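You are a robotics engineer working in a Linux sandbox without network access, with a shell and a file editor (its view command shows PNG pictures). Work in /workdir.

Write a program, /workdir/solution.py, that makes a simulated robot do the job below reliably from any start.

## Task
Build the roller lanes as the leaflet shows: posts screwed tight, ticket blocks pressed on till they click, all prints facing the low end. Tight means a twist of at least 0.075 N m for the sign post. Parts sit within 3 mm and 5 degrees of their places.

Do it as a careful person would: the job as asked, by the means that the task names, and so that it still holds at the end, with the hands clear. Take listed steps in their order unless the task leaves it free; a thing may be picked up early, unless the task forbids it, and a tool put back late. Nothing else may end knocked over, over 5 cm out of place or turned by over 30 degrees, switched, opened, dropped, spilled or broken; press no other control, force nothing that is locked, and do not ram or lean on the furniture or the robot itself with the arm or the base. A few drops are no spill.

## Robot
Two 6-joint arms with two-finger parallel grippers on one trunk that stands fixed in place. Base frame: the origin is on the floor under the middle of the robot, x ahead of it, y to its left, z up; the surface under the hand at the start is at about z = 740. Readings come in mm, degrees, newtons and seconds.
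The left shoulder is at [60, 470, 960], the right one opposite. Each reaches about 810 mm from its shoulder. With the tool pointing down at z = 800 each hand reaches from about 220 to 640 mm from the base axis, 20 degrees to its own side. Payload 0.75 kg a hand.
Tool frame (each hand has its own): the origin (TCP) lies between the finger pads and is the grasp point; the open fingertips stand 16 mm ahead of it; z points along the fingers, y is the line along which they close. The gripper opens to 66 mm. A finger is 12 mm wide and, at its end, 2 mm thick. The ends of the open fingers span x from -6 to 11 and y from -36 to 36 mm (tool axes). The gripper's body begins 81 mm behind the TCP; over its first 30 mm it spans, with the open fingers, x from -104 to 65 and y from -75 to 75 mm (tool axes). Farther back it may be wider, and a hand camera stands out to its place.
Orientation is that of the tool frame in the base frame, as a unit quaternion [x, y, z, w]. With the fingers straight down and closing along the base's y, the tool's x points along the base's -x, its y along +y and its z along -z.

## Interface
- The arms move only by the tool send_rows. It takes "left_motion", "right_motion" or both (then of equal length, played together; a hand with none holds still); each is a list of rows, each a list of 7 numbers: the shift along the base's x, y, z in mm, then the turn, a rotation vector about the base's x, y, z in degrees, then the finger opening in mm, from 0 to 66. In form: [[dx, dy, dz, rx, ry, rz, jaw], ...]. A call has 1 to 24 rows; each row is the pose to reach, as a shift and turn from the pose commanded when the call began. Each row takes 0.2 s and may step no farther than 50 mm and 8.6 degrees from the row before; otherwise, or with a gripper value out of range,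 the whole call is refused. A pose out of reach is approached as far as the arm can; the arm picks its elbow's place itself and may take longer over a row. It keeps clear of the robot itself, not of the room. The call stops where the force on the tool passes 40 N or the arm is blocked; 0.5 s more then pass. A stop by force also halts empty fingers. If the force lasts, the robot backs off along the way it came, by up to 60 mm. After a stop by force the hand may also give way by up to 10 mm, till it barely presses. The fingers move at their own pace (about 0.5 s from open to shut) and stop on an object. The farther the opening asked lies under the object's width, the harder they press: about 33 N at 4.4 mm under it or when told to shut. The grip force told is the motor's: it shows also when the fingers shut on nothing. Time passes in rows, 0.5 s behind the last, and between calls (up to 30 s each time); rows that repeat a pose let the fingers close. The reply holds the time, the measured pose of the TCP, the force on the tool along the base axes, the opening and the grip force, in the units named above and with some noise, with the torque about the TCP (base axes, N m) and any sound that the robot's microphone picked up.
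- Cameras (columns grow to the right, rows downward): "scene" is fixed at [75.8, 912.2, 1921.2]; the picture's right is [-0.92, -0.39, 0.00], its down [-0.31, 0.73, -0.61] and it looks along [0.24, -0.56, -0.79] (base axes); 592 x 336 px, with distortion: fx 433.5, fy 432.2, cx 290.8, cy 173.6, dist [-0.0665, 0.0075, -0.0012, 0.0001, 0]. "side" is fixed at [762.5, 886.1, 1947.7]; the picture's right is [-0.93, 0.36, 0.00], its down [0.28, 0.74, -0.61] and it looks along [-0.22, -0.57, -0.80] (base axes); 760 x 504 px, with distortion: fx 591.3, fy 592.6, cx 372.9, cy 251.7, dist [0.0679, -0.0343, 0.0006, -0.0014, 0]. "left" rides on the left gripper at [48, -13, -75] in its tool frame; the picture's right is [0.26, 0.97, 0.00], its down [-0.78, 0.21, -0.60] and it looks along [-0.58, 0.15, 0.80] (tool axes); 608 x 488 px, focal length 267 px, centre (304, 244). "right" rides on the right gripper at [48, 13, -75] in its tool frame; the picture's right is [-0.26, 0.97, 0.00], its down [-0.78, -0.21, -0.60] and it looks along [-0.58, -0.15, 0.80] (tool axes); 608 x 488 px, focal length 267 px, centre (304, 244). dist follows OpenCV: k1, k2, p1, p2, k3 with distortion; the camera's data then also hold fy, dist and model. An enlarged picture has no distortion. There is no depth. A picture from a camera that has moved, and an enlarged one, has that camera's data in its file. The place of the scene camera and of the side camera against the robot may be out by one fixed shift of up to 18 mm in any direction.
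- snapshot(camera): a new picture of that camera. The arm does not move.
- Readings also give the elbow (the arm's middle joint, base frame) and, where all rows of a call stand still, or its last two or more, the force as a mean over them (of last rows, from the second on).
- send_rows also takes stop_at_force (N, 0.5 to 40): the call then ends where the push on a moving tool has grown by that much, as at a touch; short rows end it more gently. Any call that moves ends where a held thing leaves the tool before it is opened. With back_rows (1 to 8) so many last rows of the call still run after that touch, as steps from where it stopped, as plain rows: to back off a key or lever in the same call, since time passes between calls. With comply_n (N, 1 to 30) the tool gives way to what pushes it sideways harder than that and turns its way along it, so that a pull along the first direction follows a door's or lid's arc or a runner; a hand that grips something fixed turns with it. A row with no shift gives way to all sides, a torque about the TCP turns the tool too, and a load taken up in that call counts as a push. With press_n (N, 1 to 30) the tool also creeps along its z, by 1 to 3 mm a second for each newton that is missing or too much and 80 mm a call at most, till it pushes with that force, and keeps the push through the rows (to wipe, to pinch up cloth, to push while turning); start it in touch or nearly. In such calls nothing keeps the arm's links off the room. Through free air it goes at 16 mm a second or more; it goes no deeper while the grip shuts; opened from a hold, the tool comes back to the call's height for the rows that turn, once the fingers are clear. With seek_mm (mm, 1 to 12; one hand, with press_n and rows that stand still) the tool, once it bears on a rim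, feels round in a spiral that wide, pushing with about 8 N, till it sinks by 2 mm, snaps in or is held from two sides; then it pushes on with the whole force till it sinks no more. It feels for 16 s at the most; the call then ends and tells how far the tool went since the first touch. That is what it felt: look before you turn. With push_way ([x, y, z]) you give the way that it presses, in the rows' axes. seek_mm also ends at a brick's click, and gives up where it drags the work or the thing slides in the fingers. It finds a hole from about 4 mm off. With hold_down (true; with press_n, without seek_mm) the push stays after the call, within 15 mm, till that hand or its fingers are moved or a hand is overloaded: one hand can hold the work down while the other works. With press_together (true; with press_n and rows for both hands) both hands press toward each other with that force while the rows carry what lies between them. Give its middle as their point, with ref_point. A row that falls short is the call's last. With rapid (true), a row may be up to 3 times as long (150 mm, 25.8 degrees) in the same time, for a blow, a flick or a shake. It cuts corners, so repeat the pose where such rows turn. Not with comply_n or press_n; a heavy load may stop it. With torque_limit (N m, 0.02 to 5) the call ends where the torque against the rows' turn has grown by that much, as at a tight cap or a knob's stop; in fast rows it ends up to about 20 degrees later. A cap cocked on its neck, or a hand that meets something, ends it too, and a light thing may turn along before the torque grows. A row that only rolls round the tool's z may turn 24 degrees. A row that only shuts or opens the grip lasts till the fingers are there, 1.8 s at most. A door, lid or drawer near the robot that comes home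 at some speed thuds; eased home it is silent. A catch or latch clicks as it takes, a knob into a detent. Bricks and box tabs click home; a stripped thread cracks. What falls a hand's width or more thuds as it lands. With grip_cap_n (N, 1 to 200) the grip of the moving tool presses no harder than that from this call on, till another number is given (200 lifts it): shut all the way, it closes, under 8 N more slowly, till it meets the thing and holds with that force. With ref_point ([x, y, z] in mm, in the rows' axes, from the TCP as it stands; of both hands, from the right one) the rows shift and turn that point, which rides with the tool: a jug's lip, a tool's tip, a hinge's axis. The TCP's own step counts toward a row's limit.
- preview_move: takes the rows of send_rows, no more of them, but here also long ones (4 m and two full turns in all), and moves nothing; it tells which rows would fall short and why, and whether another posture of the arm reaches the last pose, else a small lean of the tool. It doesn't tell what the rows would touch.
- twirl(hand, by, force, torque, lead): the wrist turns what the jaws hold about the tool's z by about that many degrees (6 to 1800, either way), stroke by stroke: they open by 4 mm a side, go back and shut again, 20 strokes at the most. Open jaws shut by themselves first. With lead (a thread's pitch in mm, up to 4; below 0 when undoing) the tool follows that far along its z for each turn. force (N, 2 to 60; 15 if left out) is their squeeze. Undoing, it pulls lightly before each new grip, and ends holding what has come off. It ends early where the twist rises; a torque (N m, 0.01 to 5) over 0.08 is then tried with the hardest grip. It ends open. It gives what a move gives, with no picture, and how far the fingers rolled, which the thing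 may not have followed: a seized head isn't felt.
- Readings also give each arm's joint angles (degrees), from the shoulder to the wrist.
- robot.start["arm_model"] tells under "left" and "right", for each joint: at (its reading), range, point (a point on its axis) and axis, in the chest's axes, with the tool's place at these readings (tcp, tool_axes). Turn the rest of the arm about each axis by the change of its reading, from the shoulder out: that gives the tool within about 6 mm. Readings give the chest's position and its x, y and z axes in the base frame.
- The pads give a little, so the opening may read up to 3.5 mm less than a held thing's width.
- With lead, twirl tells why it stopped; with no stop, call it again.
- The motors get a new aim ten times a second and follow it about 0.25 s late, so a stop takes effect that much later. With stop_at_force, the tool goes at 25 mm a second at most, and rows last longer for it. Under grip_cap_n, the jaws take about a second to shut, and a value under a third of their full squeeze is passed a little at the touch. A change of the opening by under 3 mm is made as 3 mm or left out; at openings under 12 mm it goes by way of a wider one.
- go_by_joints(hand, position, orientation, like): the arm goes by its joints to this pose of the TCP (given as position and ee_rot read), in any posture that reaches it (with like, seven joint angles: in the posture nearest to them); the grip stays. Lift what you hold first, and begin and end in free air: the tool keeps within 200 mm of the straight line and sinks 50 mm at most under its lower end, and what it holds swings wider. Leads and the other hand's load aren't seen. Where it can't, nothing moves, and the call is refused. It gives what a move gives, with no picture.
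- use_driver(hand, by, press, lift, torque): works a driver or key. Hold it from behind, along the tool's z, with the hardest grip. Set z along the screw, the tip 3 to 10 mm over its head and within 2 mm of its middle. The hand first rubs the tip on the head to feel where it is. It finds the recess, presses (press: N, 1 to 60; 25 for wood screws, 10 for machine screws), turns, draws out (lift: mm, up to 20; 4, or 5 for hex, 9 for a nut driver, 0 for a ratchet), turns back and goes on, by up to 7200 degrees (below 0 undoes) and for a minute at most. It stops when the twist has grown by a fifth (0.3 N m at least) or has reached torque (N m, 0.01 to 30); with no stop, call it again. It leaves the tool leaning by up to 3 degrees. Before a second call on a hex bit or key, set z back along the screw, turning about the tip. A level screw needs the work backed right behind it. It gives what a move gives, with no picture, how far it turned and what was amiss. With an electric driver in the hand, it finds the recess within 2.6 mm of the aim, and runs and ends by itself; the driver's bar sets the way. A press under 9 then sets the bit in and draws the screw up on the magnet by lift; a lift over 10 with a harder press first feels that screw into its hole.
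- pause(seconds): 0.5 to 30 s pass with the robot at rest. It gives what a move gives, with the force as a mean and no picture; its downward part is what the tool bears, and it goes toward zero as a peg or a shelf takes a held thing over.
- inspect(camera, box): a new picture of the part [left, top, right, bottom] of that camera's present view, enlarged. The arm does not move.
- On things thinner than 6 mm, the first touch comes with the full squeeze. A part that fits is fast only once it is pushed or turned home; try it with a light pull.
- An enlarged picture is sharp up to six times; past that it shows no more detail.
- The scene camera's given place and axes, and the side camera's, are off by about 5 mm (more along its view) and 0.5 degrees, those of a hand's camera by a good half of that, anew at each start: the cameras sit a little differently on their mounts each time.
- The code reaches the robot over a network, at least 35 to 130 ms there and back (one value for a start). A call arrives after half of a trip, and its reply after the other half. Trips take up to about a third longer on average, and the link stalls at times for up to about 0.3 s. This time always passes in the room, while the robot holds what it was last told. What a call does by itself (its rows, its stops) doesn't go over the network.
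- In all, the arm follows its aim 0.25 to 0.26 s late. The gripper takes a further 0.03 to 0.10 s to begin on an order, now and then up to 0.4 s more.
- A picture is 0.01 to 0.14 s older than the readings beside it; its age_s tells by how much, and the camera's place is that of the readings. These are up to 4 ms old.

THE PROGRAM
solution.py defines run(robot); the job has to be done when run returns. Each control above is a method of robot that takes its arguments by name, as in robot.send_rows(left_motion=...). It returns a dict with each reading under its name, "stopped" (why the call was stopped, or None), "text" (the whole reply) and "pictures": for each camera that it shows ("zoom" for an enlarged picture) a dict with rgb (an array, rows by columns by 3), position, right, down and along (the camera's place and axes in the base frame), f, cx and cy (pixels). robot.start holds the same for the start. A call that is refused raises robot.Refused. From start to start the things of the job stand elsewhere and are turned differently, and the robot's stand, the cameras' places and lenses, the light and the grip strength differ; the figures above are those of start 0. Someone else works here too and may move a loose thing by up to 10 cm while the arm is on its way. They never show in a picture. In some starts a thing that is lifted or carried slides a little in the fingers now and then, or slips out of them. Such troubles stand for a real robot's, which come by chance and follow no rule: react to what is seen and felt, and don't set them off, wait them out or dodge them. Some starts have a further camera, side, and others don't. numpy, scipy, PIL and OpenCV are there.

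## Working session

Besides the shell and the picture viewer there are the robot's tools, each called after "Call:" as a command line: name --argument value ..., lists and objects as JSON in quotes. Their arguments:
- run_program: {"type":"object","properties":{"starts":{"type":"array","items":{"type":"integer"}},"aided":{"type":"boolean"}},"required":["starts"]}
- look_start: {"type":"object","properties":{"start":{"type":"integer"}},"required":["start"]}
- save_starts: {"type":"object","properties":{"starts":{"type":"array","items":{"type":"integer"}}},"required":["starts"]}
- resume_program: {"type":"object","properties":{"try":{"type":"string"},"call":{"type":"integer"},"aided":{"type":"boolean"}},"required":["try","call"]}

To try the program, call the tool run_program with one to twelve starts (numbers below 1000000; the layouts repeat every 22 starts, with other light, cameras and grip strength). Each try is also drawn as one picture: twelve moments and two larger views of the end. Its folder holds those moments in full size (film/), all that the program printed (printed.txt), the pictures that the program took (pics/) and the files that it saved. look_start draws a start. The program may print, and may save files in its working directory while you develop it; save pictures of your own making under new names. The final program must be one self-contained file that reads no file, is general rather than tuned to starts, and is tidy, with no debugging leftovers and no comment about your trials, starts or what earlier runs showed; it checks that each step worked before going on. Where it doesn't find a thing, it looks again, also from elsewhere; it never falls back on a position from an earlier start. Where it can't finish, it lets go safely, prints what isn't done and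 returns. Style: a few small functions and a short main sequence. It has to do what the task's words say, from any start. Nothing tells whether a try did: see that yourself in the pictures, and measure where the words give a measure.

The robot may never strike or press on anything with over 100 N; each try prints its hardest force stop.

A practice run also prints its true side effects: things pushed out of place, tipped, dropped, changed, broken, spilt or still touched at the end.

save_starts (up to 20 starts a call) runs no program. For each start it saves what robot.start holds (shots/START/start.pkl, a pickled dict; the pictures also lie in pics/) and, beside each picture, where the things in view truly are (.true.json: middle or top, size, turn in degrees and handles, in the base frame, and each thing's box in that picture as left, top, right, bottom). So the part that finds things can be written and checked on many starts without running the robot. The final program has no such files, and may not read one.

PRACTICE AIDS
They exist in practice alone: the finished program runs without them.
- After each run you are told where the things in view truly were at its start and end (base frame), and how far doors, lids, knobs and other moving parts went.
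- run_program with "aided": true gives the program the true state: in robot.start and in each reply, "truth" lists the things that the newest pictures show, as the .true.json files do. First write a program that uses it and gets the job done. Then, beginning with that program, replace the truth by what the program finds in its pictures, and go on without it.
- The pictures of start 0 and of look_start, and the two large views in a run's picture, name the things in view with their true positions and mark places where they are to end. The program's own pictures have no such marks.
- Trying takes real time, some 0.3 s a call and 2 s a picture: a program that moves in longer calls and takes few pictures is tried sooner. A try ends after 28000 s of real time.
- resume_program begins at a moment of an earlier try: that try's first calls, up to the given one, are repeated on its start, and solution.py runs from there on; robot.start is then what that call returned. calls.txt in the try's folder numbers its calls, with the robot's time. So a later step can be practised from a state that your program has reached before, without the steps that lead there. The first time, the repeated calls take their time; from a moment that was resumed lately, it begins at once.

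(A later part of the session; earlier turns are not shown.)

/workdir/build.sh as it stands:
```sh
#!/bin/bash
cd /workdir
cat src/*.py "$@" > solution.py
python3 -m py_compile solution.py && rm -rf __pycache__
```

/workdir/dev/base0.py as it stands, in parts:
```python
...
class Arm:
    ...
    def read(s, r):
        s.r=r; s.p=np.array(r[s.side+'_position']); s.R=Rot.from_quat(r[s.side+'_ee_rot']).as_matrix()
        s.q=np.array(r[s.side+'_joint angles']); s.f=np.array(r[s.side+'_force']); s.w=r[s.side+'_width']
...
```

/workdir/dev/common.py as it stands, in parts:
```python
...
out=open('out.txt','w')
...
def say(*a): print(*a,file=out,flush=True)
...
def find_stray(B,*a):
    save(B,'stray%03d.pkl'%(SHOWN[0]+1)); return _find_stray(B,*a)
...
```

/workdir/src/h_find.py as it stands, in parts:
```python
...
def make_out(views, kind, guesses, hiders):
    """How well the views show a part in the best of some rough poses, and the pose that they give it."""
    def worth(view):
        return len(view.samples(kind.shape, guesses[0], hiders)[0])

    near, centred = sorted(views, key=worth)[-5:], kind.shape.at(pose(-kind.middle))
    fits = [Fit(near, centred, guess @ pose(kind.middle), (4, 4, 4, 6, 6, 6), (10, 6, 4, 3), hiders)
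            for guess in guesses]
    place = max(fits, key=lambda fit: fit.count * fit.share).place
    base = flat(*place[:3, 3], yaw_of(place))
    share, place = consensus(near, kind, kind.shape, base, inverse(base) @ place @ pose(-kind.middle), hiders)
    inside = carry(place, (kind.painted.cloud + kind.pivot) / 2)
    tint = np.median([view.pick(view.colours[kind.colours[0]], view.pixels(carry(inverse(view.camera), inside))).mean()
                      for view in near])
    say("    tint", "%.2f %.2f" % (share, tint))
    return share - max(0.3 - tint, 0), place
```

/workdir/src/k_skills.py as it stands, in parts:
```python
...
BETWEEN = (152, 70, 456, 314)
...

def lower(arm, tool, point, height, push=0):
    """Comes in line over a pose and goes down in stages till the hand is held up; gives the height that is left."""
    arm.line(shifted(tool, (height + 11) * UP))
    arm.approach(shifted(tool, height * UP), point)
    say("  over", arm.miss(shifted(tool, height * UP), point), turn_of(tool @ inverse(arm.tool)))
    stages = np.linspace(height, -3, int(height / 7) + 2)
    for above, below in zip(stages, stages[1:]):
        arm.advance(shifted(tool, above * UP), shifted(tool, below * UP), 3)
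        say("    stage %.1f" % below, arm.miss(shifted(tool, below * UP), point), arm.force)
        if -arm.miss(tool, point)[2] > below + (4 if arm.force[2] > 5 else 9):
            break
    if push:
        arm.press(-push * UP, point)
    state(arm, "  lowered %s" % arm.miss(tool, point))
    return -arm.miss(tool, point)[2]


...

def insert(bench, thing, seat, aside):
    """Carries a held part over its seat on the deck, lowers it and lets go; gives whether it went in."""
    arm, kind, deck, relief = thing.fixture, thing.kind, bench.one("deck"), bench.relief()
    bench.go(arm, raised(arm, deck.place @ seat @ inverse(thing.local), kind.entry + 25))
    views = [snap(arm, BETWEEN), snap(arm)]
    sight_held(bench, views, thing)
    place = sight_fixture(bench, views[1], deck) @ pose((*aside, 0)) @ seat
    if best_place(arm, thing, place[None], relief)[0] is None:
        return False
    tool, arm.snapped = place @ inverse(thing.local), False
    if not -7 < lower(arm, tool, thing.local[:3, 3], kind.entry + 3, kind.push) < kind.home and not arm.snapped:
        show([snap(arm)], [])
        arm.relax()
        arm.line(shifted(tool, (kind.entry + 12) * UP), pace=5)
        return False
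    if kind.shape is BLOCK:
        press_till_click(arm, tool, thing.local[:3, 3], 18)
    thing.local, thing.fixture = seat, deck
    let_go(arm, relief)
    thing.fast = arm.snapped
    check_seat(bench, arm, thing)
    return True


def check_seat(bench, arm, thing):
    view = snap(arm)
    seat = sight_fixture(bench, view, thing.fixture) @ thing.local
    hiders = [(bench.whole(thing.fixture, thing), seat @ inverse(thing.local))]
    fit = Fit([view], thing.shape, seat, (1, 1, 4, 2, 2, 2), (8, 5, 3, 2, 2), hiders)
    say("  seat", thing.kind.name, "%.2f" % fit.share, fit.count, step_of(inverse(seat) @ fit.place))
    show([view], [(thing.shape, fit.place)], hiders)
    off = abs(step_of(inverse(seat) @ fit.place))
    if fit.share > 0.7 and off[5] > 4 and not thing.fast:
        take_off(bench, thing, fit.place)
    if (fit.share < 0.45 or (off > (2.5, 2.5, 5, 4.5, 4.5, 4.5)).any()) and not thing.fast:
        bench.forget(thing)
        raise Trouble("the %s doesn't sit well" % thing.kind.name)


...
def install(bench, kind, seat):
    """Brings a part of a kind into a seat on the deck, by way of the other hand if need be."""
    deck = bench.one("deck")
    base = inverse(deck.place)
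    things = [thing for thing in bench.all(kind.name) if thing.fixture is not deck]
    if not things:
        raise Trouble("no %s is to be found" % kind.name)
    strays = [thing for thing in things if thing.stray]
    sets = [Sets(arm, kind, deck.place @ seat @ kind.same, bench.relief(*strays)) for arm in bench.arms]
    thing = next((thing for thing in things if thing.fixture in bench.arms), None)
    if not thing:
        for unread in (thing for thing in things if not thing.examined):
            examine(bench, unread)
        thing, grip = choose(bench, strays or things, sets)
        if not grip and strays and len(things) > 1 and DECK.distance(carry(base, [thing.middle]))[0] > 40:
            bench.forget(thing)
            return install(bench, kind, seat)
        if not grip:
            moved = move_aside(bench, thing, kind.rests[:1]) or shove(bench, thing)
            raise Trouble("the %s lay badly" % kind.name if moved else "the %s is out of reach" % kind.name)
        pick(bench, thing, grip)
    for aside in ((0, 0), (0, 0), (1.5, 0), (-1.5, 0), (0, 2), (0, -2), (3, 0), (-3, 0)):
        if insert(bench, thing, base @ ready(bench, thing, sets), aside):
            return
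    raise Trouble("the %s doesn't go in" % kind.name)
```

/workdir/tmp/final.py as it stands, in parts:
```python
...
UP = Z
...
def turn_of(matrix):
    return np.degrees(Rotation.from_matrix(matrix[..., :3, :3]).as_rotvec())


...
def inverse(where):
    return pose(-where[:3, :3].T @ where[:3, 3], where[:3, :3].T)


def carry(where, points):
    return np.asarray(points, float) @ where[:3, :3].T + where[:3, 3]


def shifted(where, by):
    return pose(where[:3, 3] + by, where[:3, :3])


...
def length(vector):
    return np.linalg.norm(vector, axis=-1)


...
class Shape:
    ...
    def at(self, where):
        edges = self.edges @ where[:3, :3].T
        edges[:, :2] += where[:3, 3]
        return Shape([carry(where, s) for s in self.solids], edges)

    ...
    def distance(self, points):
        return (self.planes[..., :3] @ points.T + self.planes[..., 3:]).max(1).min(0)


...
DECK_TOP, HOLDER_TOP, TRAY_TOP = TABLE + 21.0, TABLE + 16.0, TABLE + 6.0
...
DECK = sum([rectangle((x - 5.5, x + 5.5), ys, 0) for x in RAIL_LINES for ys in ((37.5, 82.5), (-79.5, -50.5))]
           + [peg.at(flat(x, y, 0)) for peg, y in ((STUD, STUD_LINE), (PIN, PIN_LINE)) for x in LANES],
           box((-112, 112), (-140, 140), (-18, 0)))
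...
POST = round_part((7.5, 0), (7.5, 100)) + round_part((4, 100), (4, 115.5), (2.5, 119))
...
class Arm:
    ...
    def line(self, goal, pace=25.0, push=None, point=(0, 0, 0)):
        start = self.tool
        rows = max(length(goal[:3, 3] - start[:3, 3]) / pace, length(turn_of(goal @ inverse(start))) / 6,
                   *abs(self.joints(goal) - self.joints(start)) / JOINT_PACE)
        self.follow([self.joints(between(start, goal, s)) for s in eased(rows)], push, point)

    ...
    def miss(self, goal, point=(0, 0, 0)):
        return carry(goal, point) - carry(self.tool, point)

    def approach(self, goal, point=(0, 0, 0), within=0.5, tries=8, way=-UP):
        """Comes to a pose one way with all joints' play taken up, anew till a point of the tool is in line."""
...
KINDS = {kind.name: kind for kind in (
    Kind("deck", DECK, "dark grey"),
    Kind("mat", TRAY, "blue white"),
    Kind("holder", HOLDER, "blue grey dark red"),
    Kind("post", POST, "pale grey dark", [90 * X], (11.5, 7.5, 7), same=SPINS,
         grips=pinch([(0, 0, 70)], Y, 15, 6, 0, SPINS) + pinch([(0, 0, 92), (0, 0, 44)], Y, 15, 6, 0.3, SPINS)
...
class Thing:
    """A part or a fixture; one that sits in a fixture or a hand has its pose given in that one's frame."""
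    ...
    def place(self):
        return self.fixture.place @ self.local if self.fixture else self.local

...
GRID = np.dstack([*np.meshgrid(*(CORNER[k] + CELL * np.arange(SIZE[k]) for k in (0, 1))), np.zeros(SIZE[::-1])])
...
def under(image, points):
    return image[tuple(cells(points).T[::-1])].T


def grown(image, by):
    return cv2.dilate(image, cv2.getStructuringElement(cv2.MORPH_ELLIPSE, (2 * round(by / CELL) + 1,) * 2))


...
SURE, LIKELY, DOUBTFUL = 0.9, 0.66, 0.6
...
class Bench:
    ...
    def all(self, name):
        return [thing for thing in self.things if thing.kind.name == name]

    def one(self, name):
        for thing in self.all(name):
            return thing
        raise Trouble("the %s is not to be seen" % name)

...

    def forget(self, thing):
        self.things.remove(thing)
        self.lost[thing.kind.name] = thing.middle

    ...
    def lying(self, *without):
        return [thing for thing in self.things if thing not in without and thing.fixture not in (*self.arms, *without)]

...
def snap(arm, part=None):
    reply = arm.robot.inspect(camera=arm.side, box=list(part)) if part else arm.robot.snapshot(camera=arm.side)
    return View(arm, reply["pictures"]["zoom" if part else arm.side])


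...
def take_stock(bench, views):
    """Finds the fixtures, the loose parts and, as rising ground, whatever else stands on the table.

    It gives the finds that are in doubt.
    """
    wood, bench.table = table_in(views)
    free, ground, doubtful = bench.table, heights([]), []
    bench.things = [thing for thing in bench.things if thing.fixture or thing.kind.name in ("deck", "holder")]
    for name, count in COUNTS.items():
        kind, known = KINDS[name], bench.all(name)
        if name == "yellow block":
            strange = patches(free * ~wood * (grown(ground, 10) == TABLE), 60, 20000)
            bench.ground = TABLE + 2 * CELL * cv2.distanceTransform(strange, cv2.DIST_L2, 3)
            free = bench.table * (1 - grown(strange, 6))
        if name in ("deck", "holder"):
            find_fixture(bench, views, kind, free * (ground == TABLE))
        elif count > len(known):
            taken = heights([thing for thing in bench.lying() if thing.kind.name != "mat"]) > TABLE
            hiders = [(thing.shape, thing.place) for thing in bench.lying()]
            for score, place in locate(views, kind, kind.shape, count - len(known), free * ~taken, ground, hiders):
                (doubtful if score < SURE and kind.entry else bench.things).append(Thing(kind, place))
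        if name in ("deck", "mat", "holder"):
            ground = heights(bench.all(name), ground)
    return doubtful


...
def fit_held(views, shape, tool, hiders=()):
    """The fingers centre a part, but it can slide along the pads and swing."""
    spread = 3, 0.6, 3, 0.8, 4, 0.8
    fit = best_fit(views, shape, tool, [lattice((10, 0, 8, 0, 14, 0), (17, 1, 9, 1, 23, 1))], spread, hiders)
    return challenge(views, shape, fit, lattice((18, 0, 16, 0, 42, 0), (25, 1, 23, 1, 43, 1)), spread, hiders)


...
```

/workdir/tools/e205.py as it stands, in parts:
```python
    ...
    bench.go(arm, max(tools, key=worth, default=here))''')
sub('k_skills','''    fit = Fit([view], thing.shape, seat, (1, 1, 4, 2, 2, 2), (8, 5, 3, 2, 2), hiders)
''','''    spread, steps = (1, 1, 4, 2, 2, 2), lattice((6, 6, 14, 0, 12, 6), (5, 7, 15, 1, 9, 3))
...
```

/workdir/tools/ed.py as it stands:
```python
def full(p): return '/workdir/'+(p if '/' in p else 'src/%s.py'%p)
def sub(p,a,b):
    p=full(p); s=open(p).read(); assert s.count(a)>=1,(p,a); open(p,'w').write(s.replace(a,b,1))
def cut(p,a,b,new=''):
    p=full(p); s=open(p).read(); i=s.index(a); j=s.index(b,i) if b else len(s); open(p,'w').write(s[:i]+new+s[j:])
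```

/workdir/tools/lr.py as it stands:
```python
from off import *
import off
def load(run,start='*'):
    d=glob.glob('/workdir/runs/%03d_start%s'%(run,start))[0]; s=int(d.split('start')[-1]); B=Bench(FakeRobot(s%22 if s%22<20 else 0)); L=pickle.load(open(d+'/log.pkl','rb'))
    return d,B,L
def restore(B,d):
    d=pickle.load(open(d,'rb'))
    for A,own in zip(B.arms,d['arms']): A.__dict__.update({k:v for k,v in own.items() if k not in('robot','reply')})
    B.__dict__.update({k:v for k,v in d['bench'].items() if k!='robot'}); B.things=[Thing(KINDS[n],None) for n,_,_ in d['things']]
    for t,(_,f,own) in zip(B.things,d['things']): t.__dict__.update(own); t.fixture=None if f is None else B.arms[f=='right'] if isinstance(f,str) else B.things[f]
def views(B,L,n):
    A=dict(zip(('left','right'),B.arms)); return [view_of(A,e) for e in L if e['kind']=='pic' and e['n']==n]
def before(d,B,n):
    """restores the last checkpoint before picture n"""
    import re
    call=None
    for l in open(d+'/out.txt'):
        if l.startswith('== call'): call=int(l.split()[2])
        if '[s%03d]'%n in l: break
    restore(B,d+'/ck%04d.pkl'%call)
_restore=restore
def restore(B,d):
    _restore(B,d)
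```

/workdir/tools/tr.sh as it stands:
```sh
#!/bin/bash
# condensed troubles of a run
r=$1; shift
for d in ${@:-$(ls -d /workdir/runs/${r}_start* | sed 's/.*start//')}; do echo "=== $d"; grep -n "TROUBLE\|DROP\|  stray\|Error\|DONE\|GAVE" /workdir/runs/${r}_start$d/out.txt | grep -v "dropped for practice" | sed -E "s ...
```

```bash
cd /workdir/tools; cat > t105.py <<'E'
"""overlap of stray finds with known things"""
from lr import *
import re
for f in sorted(glob.glob('/workdir/runs/0*/stray*.pkl')):
    d=os.path.dirname(f); run,start=re.search(r'(\d+)_start(\d+)',d).groups(); n=int(f[-7:-4])
    try:
        d,B,L=load(int(run),start); restore(B,f)
    except Exception as e: print(f,e); continue
    txt=open(d+'/out.txt').read(); m=re.search(r'  stray (\D+) (-?[\d.]+) .*\n    \[s%03d\]'%n,txt)
    if not m or float(m[2])<.55: continue
    kind=KINDS[m[1]]; place=[e for e in L if e['kind']=='show' and e['n']==n][0]['places'][0]
    inside=carry(place,(kind.shape.cloud+kind.pivot)/2)
    ov={t.kind.name:round(float((t.shape.distance(carry(inverse(t.place),inside))<0).mean()),2) for t in B.lying() if t.kind.name!='mat' and (t.shape.distance(carry(inverse(t.place),inside))<0).any()}
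    T=[e for e in L if e['kind']=='truth' and e['n']>=n][:1]; name={'post':'sign post','rail':'side rail','roller':'roller','stop':'front stop','header':'header sign'}.get(kind.name,'?')
    off=min([length(carry(place,kind.middle)-t['centre']) for e in T for t in e['truth'] if name in t['name']],default=-1)
    print(run,start,n,kind.name,m[2],carry(place,kind.middle).round(),'true off %.0f'%off,ov,flush=True)
E
timeout 550 python3 t105.py
```

```text
Traceback (most recent call last):
  File "/workdir/tools/t105.py", line 5, in <module>
    d=os.path.dirname(f); run,start=re.search(r'(\d+)_start(\d+)',d).groups(); n=int(f[-7:-4])
      ^^
NameError: name 'os' is not defined. Did you forget to import 'os'?
```

```bash
cd /workdir/tools; sed -i 's/^import re/import re,os/' t105.py; timeout 550 python3 t105.py
```

```text
036 49 38 rail 0.87 [ 552. -281.  785.] true off 8 {}
036 49 42 rail 0.75 [ 558. -258.  782.] true off 4 {}
036 52 27 yellow block 0.72 [275. -11. 779.] true off -1 {}
036 52 28 rail 0.77 [ 466. -319.  786.] true off 11 {}
036 56 124 orange block 0.62 [322. -40. 774.] true off -1 {'deck': 0.05}
037 63 112 stop 0.86 [ 365. -184.  798.] true off 4 {}
037 71 73 yellow block 0.79 [663. 176. 750.] true off -1 {}
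037 71 77 header 0.75 [ 537. -498.  767.] true off 4 {}
037 71 101 header 0.90 [ 481. -590.  766.] true off 6 {}
037 78 75 header 0.76 [ 541. -529.  768.] true off 8 {}
039 73 76 roller 0.91 [ 362. -104.  781.] true off 2 {}
039 73 108 header 0.74 [ 602. -308.  766.] true off 1 {}
039 93 30 post 0.63 [ 503. -210.  772.] true off 833 {'rail': 0.75}
040 71 1 header 0.80 [ 535. -498.  769.] true off 6 {}
040 73 46 rail 0.84 [ 379. -263.  785.] true off 7 {}
040 93 127 header 0.92 [ 536. -500.  766.] true off 6 {}
041 74 104 orange block 1.04 [ 296. -116.  779.] true off -1 {}
041 74 125 header 0.98 [435. 575. 750.] true off 6 {}
041 74 130 header 0.91 [478. 507. 751.] true off 5 {}
041 79 25 rail 0.90 [419.  -8. 770.] true off 10 {}
041 82 1 header 0.73 [ 714. -336.  771.] true off 7 {}
042 88 127 stop 0.96 [424. -34. 798.] true off 4 {}
042 90 28 post 0.84 [ 540. -284.  801.] true off 290 {'rail': 0.12}
042 90 32 post 0.66 [765. -73. 743.] true off 237 {}
042 90 35 post 0.72 [ 649. -230.  767.] true off 259 {}
```

```bash
cd /workdir; cp -r src bak/src_r42; cd tools; cat > e1.py <<'E'
from ed import *
sub('h_find','''    say("    tint", "%.2f %.2f" % (share, tint))
    return share - max(0.3 - tint, 0), place''','''    buried = sum((shape.distance(carry(inverse(at), inside)) < 0).mean() for shape, at in hiders)
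    say("    tint", "%.2f %.2f %.2f" % (share, tint, buried))
    return share - max(0.3 - tint, 0) - 3 * max(buried - 0.03, 0), place''')
sub('k_skills','(off > (2.5, 2.5, 5, 4.5, 4.5, 4.5))','(off > (2.5, 2.5, 8.5, 4.5, 4.5, 4.5))')
sub('k_skills','''def lower(arm, tool, point, height, push=0):
    """Comes in line over a pose and goes down in stages till the hand is held up; gives the height that is left."""
    arm.line(shifted(tool, (height + 11) * UP))
    arm.approach(shifted(tool, height * UP), point)
    say("  over", arm.miss(shifted(tool, height * UP), point), turn_of(tool @ inverse(arm.tool)))
''','''def lower(arm, tool, point, height, push=0, play=np.inf):
    """Comes in line over a pose and goes down in stages till the hand is held up; gives the height that is left."""
    arm.line(shifted(tool, (height + 11) * UP))
    arm.approach(shifted(tool, height * UP), point)
    say("  over", arm.miss(shifted(tool, height * UP), point), turn_of(tool @ inverse(arm.tool)))
    if length(arm.miss(tool, point)[:2]) > play:
        return height
''')
sub('k_skills','''def insert(bench, thing, seat, aside):''','''def stands_beside(arm, post, place):
    """Whether a held post has come down beside its stud."""
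    fit = fit_held([snap(arm, BETWEEN), snap(arm)], post.shape.at(post.local), arm.tool)
    say("  foot %.2f" % fit.share, (fit.place @ post.local - place)[:3, 3])
    return fit.share > DOUBTFUL and length((fit.place @ post.local - place)[:2, 3]) > 7.5


def insert(bench, thing, seat, aside):''')
sub('k_skills','''    if not -7 < lower(arm, tool, thing.local[:3, 3], kind.entry + 3, kind.push) < kind.home and not arm.snapped:
''','''    down = -7 < lower(arm, tool, thing.local[:3, 3], kind.entry + 6, kind.push, 3.3) < kind.home or arm.snapped
    if not down or kind.shape is POST and stands_beside(arm, thing, place):
''')
sub('j_bench','''                (doubtful if score < SURE and kind.entry else bench.things).append(Thing(kind, place))
''','''                plain = score > SURE and not (name in bench.lost and under(grown(ground, 30), place[:3, 3]) > DECK_TOP - 1)
                (bench.things if plain or not kind.entry else doubtful).append(Thing(kind, place))
''')
E
python3 e1.py; grep -n "entry + 15\|entry + 25\|entry + 12" ../src/*.py
```

```text
../src/i_plan.py:85:        self.costs = strain(arm, places[:, None] @ kind.grips, kind.entry + 15) + kind.costs
../src/k_skills.py:48:    arm.line(raised(arm, arm.tool, min(kind.entry + 12, 24) if holder else 12), pace=4)
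../src/k_skills.py:74:    costs, opening = strain(arm, tools, thing.kind.entry + 15), min(round(arm.width) + 6, 66)
../src/k_skills.py:120:    bench.go(arm, raised(arm, deck.place @ seat @ inverse(thing.local), kind.entry + 25))
../src/k_skills.py:131:        arm.line(shifted(tool, (kind.entry + 12) * UP), pace=5)
../src/l_fasten.py:105:            yield seat @ kind.grips[ks], kind.costs[ks], kind.entry + 15
```

```bash
cd /workdir/tools; cat > e1.py <<'E'
from ed import *
sub('k_skills','arm.line(shifted(tool, (height + 11) * UP))','arm.line(shifted(tool, (height + 9) * UP))')
sub('j_bench','''                plain = score > SURE and not (name in bench.lost and under(grown(ground, 30), place[:3, 3]) > DECK_TOP - 1)
                (bench.things if plain or not kind.entry else doubtful).append(Thing(kind, place))
''','''                thing = Thing(kind, place)
                unsure = score < SURE or (name in bench.lost and bench.by_deck(thing))
                (doubtful if unsure and kind.entry else bench.things).append(thing)
''')
sub('j_bench','''    def forget(self, thing):''','''    def by_deck(self, thing):
        return DECK.distance(carry(inverse(self.one("deck").place), [thing.middle]))[0] < 40

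    def forget(self, thing):''')
sub('k_skills','len(things) > 1 and DECK.distance(carry(base, [thing.middle]))[0] > 40:','len(things) > 1 and not bench.by_deck(thing):')
E
python3 e1.py; cat off.py | head -40; cat > t106.py <<'E'
from lr import *
d,B,L=load(42,106)
for n,f in zip((132,135,138),sorted(glob.glob(d+'/tr*.pkl'))[2:]):
    restore(B,f); V=views(B,L,n)[:12]
    doubt=take_stock(B,V); print([(t.kind.name,t.middle) for t in doubt])
    find_stray(B,V,KINDS['orange block'],doubt,length((GRID-B.lost['orange block'])[...,:2])<220)
    print([(t.middle,t.fixture and t.fixture.kind.name,t.stray) for t in B.all('orange block')])
E
cd ..; ./build.sh dev/common.py; cd tools; python3 t106.py
```

```text
"""offline helpers: load src, fake arms"""
import sys,pickle,glob,json,time
sys.path.insert(0,'/workdir/tools')
for f in sorted(glob.glob('/workdir/src/*.py')): exec(compile(open(f).read(),f,'exec'),globals())
from util import loadpic, grid
from mont import mont
say=show=state=checkpoint=peek=lambda *a:None
np.set_printoptions(precision=2, suppress=True, linewidth=200)
class FakeRobot:
    def __init__(s,start): s.start=pickle.load(open(f'/workdir/shots/{start}/start.pkl','rb'))
def arms_for(start):
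    r=FakeRobot(start); return {s:Arm(r,s) for s in ('left','right')}
def view_of(A,e):
    if e['pic']['rgb'].ndim<3: e['pic']['rgb']=cv2.imdecode(e['pic']['rgb'],1)
    a=A[e['side']]; a.read=e['read']; a.width=e['width']; return View(a,e['pic'])
def draw(view,things,scale=2,im=None,col=(0,0,255),hiders=(),gamma=1.0):
    if im is None: im=cv2.resize((255*(view.rgb[:,:,::-1]/255.)**gamma).astype(np.uint8),None,fx=scale,fy=scale,interpolation=cv2.INTER_CUBIC)
    for shape,where in things:
        P,D=view.samples(shape,where,hiders,4/scale*1.5)
        for u in view.pixels(carry(inverse(view.camera)@where,P)): cv2.circle(im,(int((u[0]+.5)*scale*16-8),int((u[1]+.5)*scale*16-8)),10,col,-1,cv2.LINE_AA,4)
    return im
def ray(view,uv):
    c=view.camera; return c[:3,3],unit(c[:3,:3]@np.r_[(np.array(uv,float)-view.centre)/view.focal,1])
def meet(rays):
    M=[np.eye(3)-np.outer(d,d) for o,d in rays]; p=np.linalg.solve(sum(M),sum(m@o for m,(o,d) in zip(M,rays)))
    return p,[round(float(length(m@(p-o))),2) for m,(o,d) in zip(M,rays)]
def on_plane(r,where,axis,value):
    i=inverse(where); o=carry(i,r[0]); d=i[:3,:3]@r[1]; return o+d*(value-o[axis])/d[axis]
def load_run(run):
    run=glob.glob(f'/workdir/runs/{run:03d}_*')[0] if isinstance(run,int) else run
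    start=int(run.split('start')[-1]); A=arms_for(start); c=pickle.load(open(f'/workdir/tmp/cal_{start}.pkl','rb'))
    for s,a in A.items(): a.offsets,a.mount_error,a.mounts=c[s]
    L=pickle.load(open(run+'/log.pkl','rb')); V={}
    for e in L:
        if e['kind']=='pic': v=view_of(A,e); v.entry=e; V.setdefault(e['tag'],[]).append(v)
    return A,V,c['deck'],L
def rectify(view,where,axis,value,us,vs,k=6,gamma=.7,step=10):
    ax=[i for i in range(3) if i!=axis]; U,W=np.meshgrid(np.arange(us[0],us[1],1/k),np.arange(vs[1],vs[0],-1/k)); P=np.full(U.shape+(3,),float(value)); P[...,ax[0]]=U; P[...,ax[1]]=W
    im=cv2.remap((255*(view.rgb[:,:,::-1]/255.)**gamma).astype(np.uint8),view.pixels(carry(inverse(view.camera)@where,P)).astype(np.float32),None,cv2.INTER_CUBIC)
    for u in range(-400,400,step):
[('orange block', array([555.73,  48.96, 756.26]))]
[(array([535.79,  45.22, 777.  ]), 'deck', False)]
[('orange block', array([557.52,  49.98, 756.37]))]
[(array([541.39,  45.93, 777.45]), None, True)]
[('orange block', array([555.55,  40.26, 756.34]))]
[(array([535.51,  45.74, 777.  ]), 'deck', False)]
```

```bash
cd /workdir/tools; cat dryall.sh; timeout 560 ./dryall.sh 2 18 4 11 2>&1 | tail -20
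```

```text
#!/bin/bash
cd /workdir/tools
A=(); B=(); i=0; for s in ${@:-$(seq 0 19)}; do if ((i%2)); then B+=($s); else A+=($s); fi; i=$((i+1)); done
(OMP_NUM_THREADS=1 OPENBLAS_NUM_THREADS=1 timeout 560 python3 dry.py ${A[@]} > ../tmp/dry_a.txt 2>&1 & OMP_NUM_THREADS=1 OPENBLAS_NUM_THREADS=1 timeout 560 python3 dry.py ${B[@]} > ../tmp/dry_b.txt 2>&1; wait)
cat ../tmp/dry_a.txt ../tmp/dry_b.txt | grep -v '^spot' | cut -c1-220
2 OK 526 3120 95 2  p1.8 p0.8 r2.5 r0.4 r0.3 r1.4 r4.3 r0.9 r2.7 r0.6 r3.0 r1.6 r4.1n y3.6 o4.9 s0.4 s0.4 h1.7 18s
4 OK 538 3448 94 6  p2.5 p5.6 r0.5 r3.2 r4.9 r1.2 r1.0 r1.0 r0.5 r1.6 r1.4 r1.6 r1.6 y4.7 o3.6 s0.5 s1.3 h11.1 18s
18 OK 600 3695 103 5  r0.4 p0.3 p0.5 r0.4 r0.7 r5.9 r1.2 r0.6 r1.1 r0.5 r1.9 r1.4 r2.1 r2.4 y7.2 o8.9 s1.4 s7.0 h2.6 19s
11 OK 660 4328 111 6  r0.4 p5.5 p5.5 r5.4 r2.9 r1.1 r1.2 r0.7 r1.0 r1.4 r1.1 r0.6 r1.4 r2.1 y3.8 o5.0 s2.4 s0.7 h5.5 29s
```

Call:
run_program --starts '[90,106,94,95,96,97,98,99]' --aided true

```text
start 90: the program ran to its end; ended at 1968 s after 1100 calls; force stops 0; side effects: none; picture: runs/043_start90/film.png
truly, at the start (base frame, mm): lane deck middle [530.0, -9.0, 756.0], turned -89.0 degrees; side rail middle [502.0, -181.0, 778.0], turned -89.0 degrees; side rail middle [503.0, -231.0, 778.0], turned -89.0 degrees; side rail middle [504.0, -281.0, 778.0], turned -89.0 degrees; roller middle [392.0, 352.0, 757.0], turned -90.0 degrees; roller middle [528.0, 460.0, 751.0], turned 5.0 degrees; roller middle [496.0, 352.0, 757.0], turned -90.0 degrees; roller middle [590.0, 293.0, 755.0], turned -177.0 degrees; roller middle [330.0, 387.0, 751.0], turned 74.0 degrees; roller middle [441.0, 179.0, 757.0], turned -97.0 degrees; roller middle [532.0, 189.0, 758.0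], turned -55.0 degrees; roller middle [672.0, 181.0, 751.0], turned 62.0 degrees; front stop middle [421.0, -368.0, 774.0], turned -89.0 degrees; front stop middle [471.0, -367.0, 774.0], turned -89.0 degrees; header sign middle [406.0, -500.0, 765.0], turned -23.0 degrees; sign post middle [545.0, -341.0, 815.0], turned -89.0 degrees
truly, at the end (base frame, mm): lane deck middle [421.0, -42.0, 756.0], turned -92.0 degrees; side rail middle [417.0, -139.0, 783.0], turned -92.0 degrees; side rail middle [420.0, -43.0, 783.0], turned -92.0 degrees; side rail middle [424.0, 53.0, 783.0], turned -92.0 degrees; roller middle [410.0, 5.0, 785.0], turned 88.0 degrees; roller middle [362.0, 7.0, 780.0], turned 88.0 degrees; roller middle [502.0, -95.0, 795.0], turned 88.0 degrees; roller middle [406.0, -91.0, 785.0], turned 88.0 degrees; roller middle [454.0, -93.0, 790.0], turned 88.0 degrees; roller middle [507.0, 2.0, 795.0], turned -92.0 degrees; roller middle [459.0, 3.0, 790.0], turned -92.0 degrees; roller middle [358.0, -89.0, 780.0], turned -92.0 degrees; front stop middle [325.0, -86.0, 797.0], turned -92.0 degrees; front stop middle [329.0, 10.0, 797.0], turned -92.0 degrees; header sign middle [544.0, -46.0, 886.0], turned -92.0 degrees; sign post middle [545.0, -95.0, 821.0], turned -126.0 degrees
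DONE 0

start 106: the program ran to its end; ended at 2323 s after 1334 calls; force stops 0; side effects: none; picture: runs/043_start106/film.png
truly, at the start (base frame, mm): lane deck middle [515.0, 10.0, 756.0], turned 102.0 degrees; side rail middle [474.0, -183.0, 778.0], turned -89.0 degrees; side rail middle [476.0, -233.0, 778.0], turned -89.0 degrees; side rail middle [477.0, -283.0, 778.0], turned -89.0 degrees; roller middle [392.0, 352.0, 757.0], turned -90.0 degrees; roller middle [386.0, 462.0, 751.0], turned 165.0 degrees; roller middle [526.0, 353.0, 757.0], turned 91.0 degrees; roller middle [469.0, 210.0, 757.0], turned 99.0 degrees; roller middle [318.0, 35.0, 751.0], turned -87.0 degrees; roller middle [317.0, 207.0, 751.0], turned -47.0 degrees; roller middle [311.0, 330.0, 751.0], turned -112.0 degrees; roller middle [619.0, 226.0, 751.0], turned 63.0 degrees; front stop middle [394.0, -370.0, 774.0], turned -89.0 degrees; front stop middle [444.0, -368.0, 774.0], turned -89.0 degrees; header sign middle [723.0, -318.0, 765.0], turned 33.0 degrees; sign post middle [518.0, -342.0, 815.0], turned -89.0 degrees
truly, at the end (base frame, mm): lane deck middle [419.0, -3.0, 756.0], turned 90.0 degrees; side rail middle [420.0, 93.0, 783.0], turned 90.0 degrees; side rail middle [419.0, -3.0, 783.0], turned 90.0 degrees; side rail middle [418.0, -99.0, 783.0], turned 90.0 degrees; roller middle [334.0, -52.0, 795.0], turned 90.0 degrees; roller middle [431.0, -52.0, 785.0], turned -90.0 degrees; roller middle [383.0, 44.0, 790.0], turned 90.0 degrees; roller middle [431.0, 43.0, 785.0], turned 90.0 degrees; roller middle [382.0, -52.0, 790.0], turned -90.0 degrees; roller middle [479.0, 43.0, 780.0], turned 89.0 degrees; roller middle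 [478.0, -53.0, 780.0], turned 90.0 degrees; roller middle [335.0, 44.0, 795.0], turned -90.0 degrees; front stop middle [513.0, 44.0, 797.0], turned -91.0 degrees; front stop middle [512.0, -52.0, 797.0], turned 90.0 degrees; header sign middle [295.0, -2.0, 886.0], turned 90.0 degrees; sign post middle [293.0, 45.0, 821.0], turned -47.0 degrees
DONE 2

start 94: the program ran to its end; ended at 1699 s after 919 calls; force stops 0; side effects: none; picture: runs/043_start94/film.png
truly, at the start (base frame, mm): lane deck middle [460.0, -11.0, 756.0], turned -85.0 degrees; side rail middle [473.0, -235.0, 778.0], turned -83.0 degrees; side rail middle [479.0, -285.0, 778.0], turned -83.0 degrees; side rail middle [486.0, -335.0, 778.0], turned -83.0 degrees; roller middle [324.0, 462.0, 751.0], turned 58.0 degrees; roller middle [444.0, 352.0, 757.0], turned -90.0 degrees; roller middle [496.0, 352.0, 757.0], turned -90.0 degrees; roller middle [630.0, 189.0, 751.0], turned 101.0 degrees; roller middle [331.0, 202.0, 751.0], turned 34.0 degrees; roller middle [319.0, 315.0, 751.0], turned 132.0 degrees; roller middle [496.0, 228.0, 757.0], turned -90.0 degrees; roller middle [620.0, 288.0, 751.0], turned -143.0 degrees; front stop middle [412.0, -430.0, 774.0], turned -83.0 degrees; front stop middle [462.0, -423.0, 774.0], turned -83.0 degrees; header sign middle [707.0, -177.0, 765.0], turned 123.0 degrees; sign post middle [533.0, -389.0, 815.0], turned -83.0 degrees
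truly, at the end (base frame, mm): lane deck middle [461.0, -12.0, 756.0], turned -84.0 degrees; side rail middle [451.0, 84.0, 783.0], turned -84.0 degrees; side rail middle [460.0, -12.0, 783.0], turned -85.0 degrees; side rail middle [471.0, -108.0, 783.0], turned -84.0 degrees; roller middle [502.0, -57.0, 790.0], turned -84.0 degrees; roller middle [444.0, 34.0, 785.0], turned 96.0 degrees; roller middle [406.0, -67.0, 780.0], turned -84.0 degrees; roller middle [396.0, 29.0, 780.0], turned 95.0 degrees; roller middle [549.0, -52.0, 795.0], turned -84.0 degrees; roller middle [539.0, 43.0, 795.0], turned -84.0 degrees; roller middle [454.0, -62.0, 785.0], turned -84.0 degrees; roller middle [492.0, 39.0, 790.0], turned 95.0 degrees; front stop middle [363.0, 27.0, 797.0], turned -84.0 degrees; front stop middle [372.0, -69.0, 797.0], turned -84.0 degrees; header sign middle [584.0, 1.0, 886.0], turned -84.0 degrees; sign post middle [581.0, 48.0, 821.0], turned -115.0 degrees
DONE 0

start 95: the program ran to its end; ended at 2293 s after 1306 calls; force stops 0; side effects: none; picture: runs/043_start95/film.png
truly, at the start (base frame, mm): lane deck middle [421.0, -57.0, 756.0], turned -89.0 degrees; side rail middle [380.0, -264.0, 778.0], turned -97.0 degrees; side rail middle [374.0, -314.0, 778.0], turned -97.0 degrees; side rail middle [368.0, -364.0, 778.0], turned -97.0 degrees; roller middle [482.0, 399.0, 754.0], turned -118.0 degrees; roller middle [555.0, 123.0, 754.0], turned 141.0 degrees; roller middle [299.0, 96.0, 751.0], turned 5.0 degrees; roller middle [459.0, 271.0, 757.0], turned 89.0 degrees; roller middle [354.0, 180.0, 757.0], turned -90.0 degrees; roller middle [574.0, 428.0, 751.0], turned -99.0 degrees; roller middle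 [280.0, 187.0, 751.0], turned -95.0 degrees; roller middle [655.0, -91.0, 751.0], turned -43.0 degrees; front stop middle [274.0, -438.0, 774.0], turned -97.0 degrees; front stop middle [323.0, -444.0, 774.0], turned -97.0 degrees; header sign middle [602.0, -309.0, 765.0], turned 126.0 degrees; sign post middle [401.0, -428.0, 815.0], turned -97.0 degrees
truly, at the end (base frame, mm): lane deck middle [421.0, -58.0, 756.0], turned -89.0 degrees; side rail middle [419.0, 39.0, 783.0], turned -89.0 degrees; side rail middle [421.0, -57.0, 783.0], turned -89.0 degrees; side rail middle [422.0, -154.0, 783.0], turned -89.0 degrees; roller middle [457.0, -106.0, 790.0], turned 91.0 degrees; roller middle [408.0, -9.0, 785.0], turned 90.0 degrees; roller middle [504.0, -9.0, 795.0], turned -89.0 degrees; roller middle [361.0, -108.0, 780.0], turned -89.0 degrees; roller middle [360.0, -10.0, 780.0], turned 91.0 degrees; roller middle [456.0, -10.0, 790.0], turned 91.0 degrees; roller middle [409.0, -107.0, 785.0], turned 91.0 degrees; roller middle [506.0, -104.0, 795.0], turned -89.0 degrees; front stop middle [327.0, -10.0, 797.0], turned 91.0 degrees; front stop middle [328.0, -109.0, 797.0], turned -89.0 degrees; header sign middle [545.0, -56.0, 886.0], turned -89.0 degrees; sign post middle [547.0, -8.0, 821.0], turned 5.0 degrees
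DONE 3

start 96: the program ran to its end; ended at 2187 s after 1201 calls; force stops 0; side effects: none; picture: runs/043_start96/film.png
truly, at the start (base frame, mm): lane deck middle [490.0, -27.0, 756.0], turned -88.0 degrees; side rail middle [449.0, -223.0, 778.0], turned -84.0 degrees; side rail middle [454.0, -273.0, 778.0], turned -84.0 degrees; side rail middle [459.0, -322.0, 778.0], turned -84.0 degrees; roller middle [314.0, 381.0, 751.0], turned -80.0 degrees; roller middle [481.0, 335.0, 757.0], turned -94.0 degrees; roller middle [533.0, 332.0, 757.0], turned -94.0 degrees; roller middle [585.0, 329.0, 757.0], turned -94.0 degrees; roller middle [519.0, 477.0, 751.0], turned 18.0 degrees; roller middle [420.0, 161.0, 757.0], turned -86.0 degrees; roller middle [525.0, 208.0, 757.0], turned -94.0 degrees; roller middle [577.0, 205.0, 757.0], turned -94.0 degrees; front stop middle [382.0, -415.0, 774.0], turned -84.0 degrees; front stop middle [432.0, -410.0, 774.0], turned -84.0 degrees; header sign middle [710.0, -265.0, 765.0], turned -22.0 degrees; sign post middle [504.0, -378.0, 815.0], turned -84.0 degrees
truly, at the end (base frame, mm): lane deck middle [412.0, -63.0, 756.0], turned -88.0 degrees; side rail middle [408.0, 33.0, 783.0], turned -88.0 degrees; side rail middle [413.0, -63.0, 783.0], turned -87.0 degrees; side rail middle [416.0, -160.0, 783.0], turned -88.0 degrees; roller middle [450.0, -112.0, 790.0], turned -88.0 degrees; roller middle [403.0, -114.0, 785.0], turned -88.0 degrees; roller middle [498.0, -108.0, 795.0], turned -87.0 degrees; roller middle [355.0, -114.0, 780.0], turned -88.0 degrees; roller middle [399.0, -16.0, 785.0], turned 93.0 degrees; roller middle [447.0, -14.0, 790.0], turned -87.0 degrees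; roller middle [494.0, -13.0, 795.0], turned -88.0 degrees; roller middle [351.0, -19.0, 780.0], turned -87.0 degrees; front stop middle [317.0, -18.0, 797.0], turned -87.0 degrees; front stop middle [321.0, -115.0, 797.0], turned -88.0 degrees; header sign middle [536.0, -58.0, 886.0], turned -88.0 degrees; sign post middle [536.0, -10.0, 821.0], turned -134.0 degrees
DONE 2

start 97: the program ran to its end; ended at 1865 s after 1016 calls; force stops 0; side effects: none; picture: runs/043_start97/film.png
truly, at the start (base frame, mm): lane deck middle [438.0, 48.0, 756.0], turned -90.0 degrees; side rail middle [444.0, -136.0, 778.0], turned -90.0 degrees; side rail middle [445.0, -186.0, 778.0], turned -90.0 degrees; side rail middle [445.0, -236.0, 778.0], turned -90.0 degrees; roller middle [313.0, 392.0, 751.0], turned -107.0 degrees; roller middle [424.0, 541.0, 754.0], turned 100.0 degrees; roller middle [564.0, 232.0, 751.0], turned 95.0 degrees; roller middle [475.0, 335.0, 757.0], turned 84.0 degrees; roller middle [264.0, 228.0, 751.0], turned -95.0 degrees; roller middle [373.0, 273.0, 757.0], turned 65.0 degrees; roller middle [522.0, 476.0, 757.0], turned 176.0 degrees; roller middle [623.0, 258.0, 751.0], turned -112.0 degrees; front stop middle [361.0, -322.0, 774.0], turned -90.0 degrees; front stop middle [411.0, -321.0, 774.0], turned -90.0 degrees; header sign middle [692.0, -92.0, 765.0], turned 143.0 degrees; sign post middle [486.0, -296.0, 815.0], turned -90.0 degrees
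truly, at the end (base frame, mm): lane deck middle [409.0, 55.0, 756.0], turned -89.0 degrees; side rail middle [407.0, 151.0, 783.0], turned -89.0 degrees; side rail middle [409.0, 55.0, 783.0], turned -89.0 degrees; side rail middle [411.0, -41.0, 783.0], turned -89.0 degrees; roller middle [348.0, 102.0, 780.0], turned -88.0 degrees; roller middle [492.0, 105.0, 795.0], turned -89.0 degrees; roller middle [446.0, 7.0, 790.0], turned 91.0 degrees; roller middle [495.0, 9.0, 795.0], turned -89.0 degrees; roller middle [396.0, 102.0, 785.0], turned 91.0 degrees; roller middle [398.0, 6.0, 785.0], turned -89.0 degrees; roller middle [444.0, 104.0, 790.0], turned -89.0 degrees; roller middle [350.0, 5.0, 780.0], turned 92.0 degrees; front stop middle [314.0, 101.0, 797.0], turned 92.0 degrees; front stop middle [317.0, 4.0, 797.0], turned -89.0 degrees; header sign middle [533.0, 58.0, 886.0], turned -88.0 degrees; sign post middle [534.0, 106.0, 821.0], turned -44.0 degrees
DONE 0

start 98: the program ran to its end; ended at 2109 s after 1212 calls; force stops 0; side effects: none; picture: runs/043_start98/film.png
truly, at the start (base frame, mm): lane deck middle [531.0, 40.0, 756.0], turned -86.0 degrees; side rail middle [440.0, -175.0, 778.0], turned -85.0 degrees; side rail middle [444.0, -224.0, 778.0], turned -85.0 degrees; side rail middle [448.0, -274.0, 778.0], turned -85.0 degrees; roller middle [324.0, 463.0, 751.0], turned 62.0 degrees; roller middle [411.0, 196.0, 751.0], turned -1.0 degrees; roller middle [496.0, 402.0, 757.0], turned -90.0 degrees; roller middle [400.0, 481.0, 755.0], turned -103.0 degrees; roller middle [581.0, 532.0, 751.0], turned -20.0 degrees; roller middle [323.0, 19.0, 751.0], turned -80.0 degrees; roller middle [625.0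, 370.0, 751.0], turned 175.0 degrees; roller middle [548.0, 278.0, 757.0], turned -90.0 degrees; front stop middle [370.0, -366.0, 774.0], turned -85.0 degrees; front stop middle [420.0, -362.0, 774.0], turned -85.0 degrees; header sign middle [655.0, -404.0, 765.0], turned 90.0 degrees; sign post middle [493.0, -331.0, 815.0], turned -85.0 degrees
truly, at the end (base frame, mm): lane deck middle [438.0, 77.0, 756.0], turned -88.0 degrees; side rail middle [435.0, 173.0, 783.0], turned -89.0 degrees; side rail middle [438.0, 77.0, 783.0], turned -89.0 degrees; side rail middle [440.0, -19.0, 783.0], turned -88.0 degrees; roller middle [425.0, 124.0, 785.0], turned 92.0 degrees; roller middle [427.0, 29.0, 785.0], turned -89.0 degrees; roller middle [523.0, 31.0, 795.0], turned 91.0 degrees; roller middle [472.0, 125.0, 790.0], turned -88.0 degrees; roller middle [379.0, 28.0, 780.0], turned 91.0 degrees; roller middle [377.0, 123.0, 780.0], turned -88.0 degrees; roller middle [475.0, 30.0, 790.0], turned 92.0 degrees; roller middle [521.0, 126.0, 795.0], turned 92.0 degrees; front stop middle [343.0, 124.0, 797.0], turned 92.0 degrees; front stop middle [346.0, 25.0, 797.0], turned 91.0 degrees; header sign middle [561.0, 80.0, 886.0], turned -88.0 degrees; sign post middle [563.0, 129.0, 821.0], turned 93.0 degrees
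DONE 1

start 99: the program ran to its end; ended at 1991 s after 1103 calls; force stops 0; side effects: none; picture: runs/043_start99/film.png
truly, at the start (base frame, mm): lane deck middle [521.0, 101.0, 756.0], turned -1.0 degrees; side rail middle [522.0, -103.0, 778.0], turned -103.0 degrees; side rail middle [511.0, -152.0, 778.0], turned -103.0 degrees; side rail middle [499.0, -201.0, 778.0], turned -103.0 degrees; roller middle [339.0, 515.0, 754.0], turned 170.0 degrees; roller middle [320.0, 372.0, 751.0], turned 95.0 degrees; roller middle [482.0, 552.0, 751.0], turned -19.0 degrees; roller middle [548.0, 452.0, 757.0], turned -90.0 degrees; roller middle [360.0, 143.0, 751.0], turned 84.0 degrees; roller middle [444.0, 328.0, 757.0], turned -90.0 degrees; roller middle [637.0, 549.0, 751.0], turned 154.0 degrees; roller middle [667.0, 279.0, 751.0], turned -94.0 degrees; front stop middle [397.0, -264.0, 774.0], turned -103.0 degrees; front stop middle [446.0, -275.0, 774.0], turned -103.0 degrees; header sign middle [326.0, -271.0, 765.0], turned -93.0 degrees; sign post middle [524.0, -268.0, 815.0], turned -103.0 degrees
truly, at the end (base frame, mm): lane deck middle [450.0, 104.0, 756.0], turned -4.0 degrees; side rail middle [354.0, 111.0, 783.0], turned -4.0 degrees; side rail middle [450.0, 104.0, 783.0], turned -3.0 degrees; side rail middle [546.0, 98.0, 783.0], turned -4.0 degrees; roller middle [496.0, 41.0, 780.0], turned -4.0 degrees; roller middle [497.0, 89.0, 785.0], turned -4.0 degrees; roller middle [504.0, 185.0, 795.0], turned 176.0 degrees; roller middle [404.0, 143.0, 790.0], turned 176.0 degrees; roller middle [406.0, 192.0, 795.0], turned -3.0 degrees; roller middle [401.0, 95.0, 785.0], turned -4.0 degrees; roller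 middle [499.0, 137.0, 790.0], turned 176.0 degrees; roller middle [399.0, 47.0, 780.0], turned -4.0 degrees; front stop middle [396.0, 14.0, 797.0], turned -4.0 degrees; front stop middle [493.0, 7.0, 797.0], turned -4.0 degrees; header sign middle [457.0, 227.0, 886.0], turned -4.0 degrees; sign post middle [410.0, 233.0, 821.0], turned 0.0 degrees
DONE 0
```

```bash
cd /workdir; cp -r src bak/src_r43; cd tools; ./tr.sh 043; grep -h "  foot" ../runs/043*/out.txt; grep -c thud ../runs/043*/out.txt
```

```text
=== 106
18:TROUBLE the roller is not where it was [build make_room move_aside pick sight_part ]
538:TROUBLE the yellow block doesn't go in [build install ]
802:DONE troubles 2
=== 90
631:DONE troubles 0
=== 94
557:DONE troubles 0
=== 95
416:TROUBLE the yellow block is not where it was [build install pick sight_part ]
488:TROUBLE no free way for the right hand [build install insert sight_fixture wider_view go travel ]
631:TROUBLE the right arm was stopped: stopped in row 4 (right hand): the held thing left the tool [build install pick line follow send heed ]
741:DONE troubles 3
=== 96
239:TROUBLE the left arm was stopped: stopped in row 4 (left hand): the held thing left the tool [build install pick line follow send heed ]
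366:TROUBLE the left arm was stopped: stopped in row 4 (left hand): the held thing left the tool [build install pick line follow send heed ]
703:DONE troubles 2
=== 97
631:DONE troubles 0
=== 98
25:TROUBLE the left arm was stopped: stopped in row 4 (left hand): the held thing left the tool [build make_room move_aside lay_down lower approach send heed ]
767:DONE troubles 1
=== 99
610:DONE troubles 0
  foot 0.86 [-0.17  0.7   3.08]
  foot 0.82 [-0.12  0.57  3.56]
  foot 0.81 [-0.09  0.35  4.36]
  foot 0.72 [2.56 0.86 4.14]
  foot 0.80 [ 1.49 -0.09  3.97]
  foot 0.87 [1.18 1.14 3.5 ]
  foot 0.74 [-1.65 -2.27  3.48]
  foot 0.87 [1.27 1.14 4.04]
  foot 0.76 [-1.08 -0.35  3.3 ]
  foot 0.88 [ 2.09 -0.21  4.16]
  foot 0.89 [ 0.56 -0.24  2.93]
  foot 0.85 [ 0.73 -0.06  3.87]
  foot 0.88 [0.01 0.35 4.1 ]
  foot 0.74 [0.29 0.21 3.6 ]
  foot 0.78 [-0.13 -0.46  4.37]
  foot 0.74 [ 0.07 -0.37  3.18]
../runs/043_start106/out.txt:0
../runs/043_start90/out.txt:0
../runs/043_start94/out.txt:0
../runs/043_start95/out.txt:0
../runs/043_start96/out.txt:0
../runs/043_start97/out.txt:0
../runs/043_start98/out.txt:0
../runs/043_start99/out.txt:0
```

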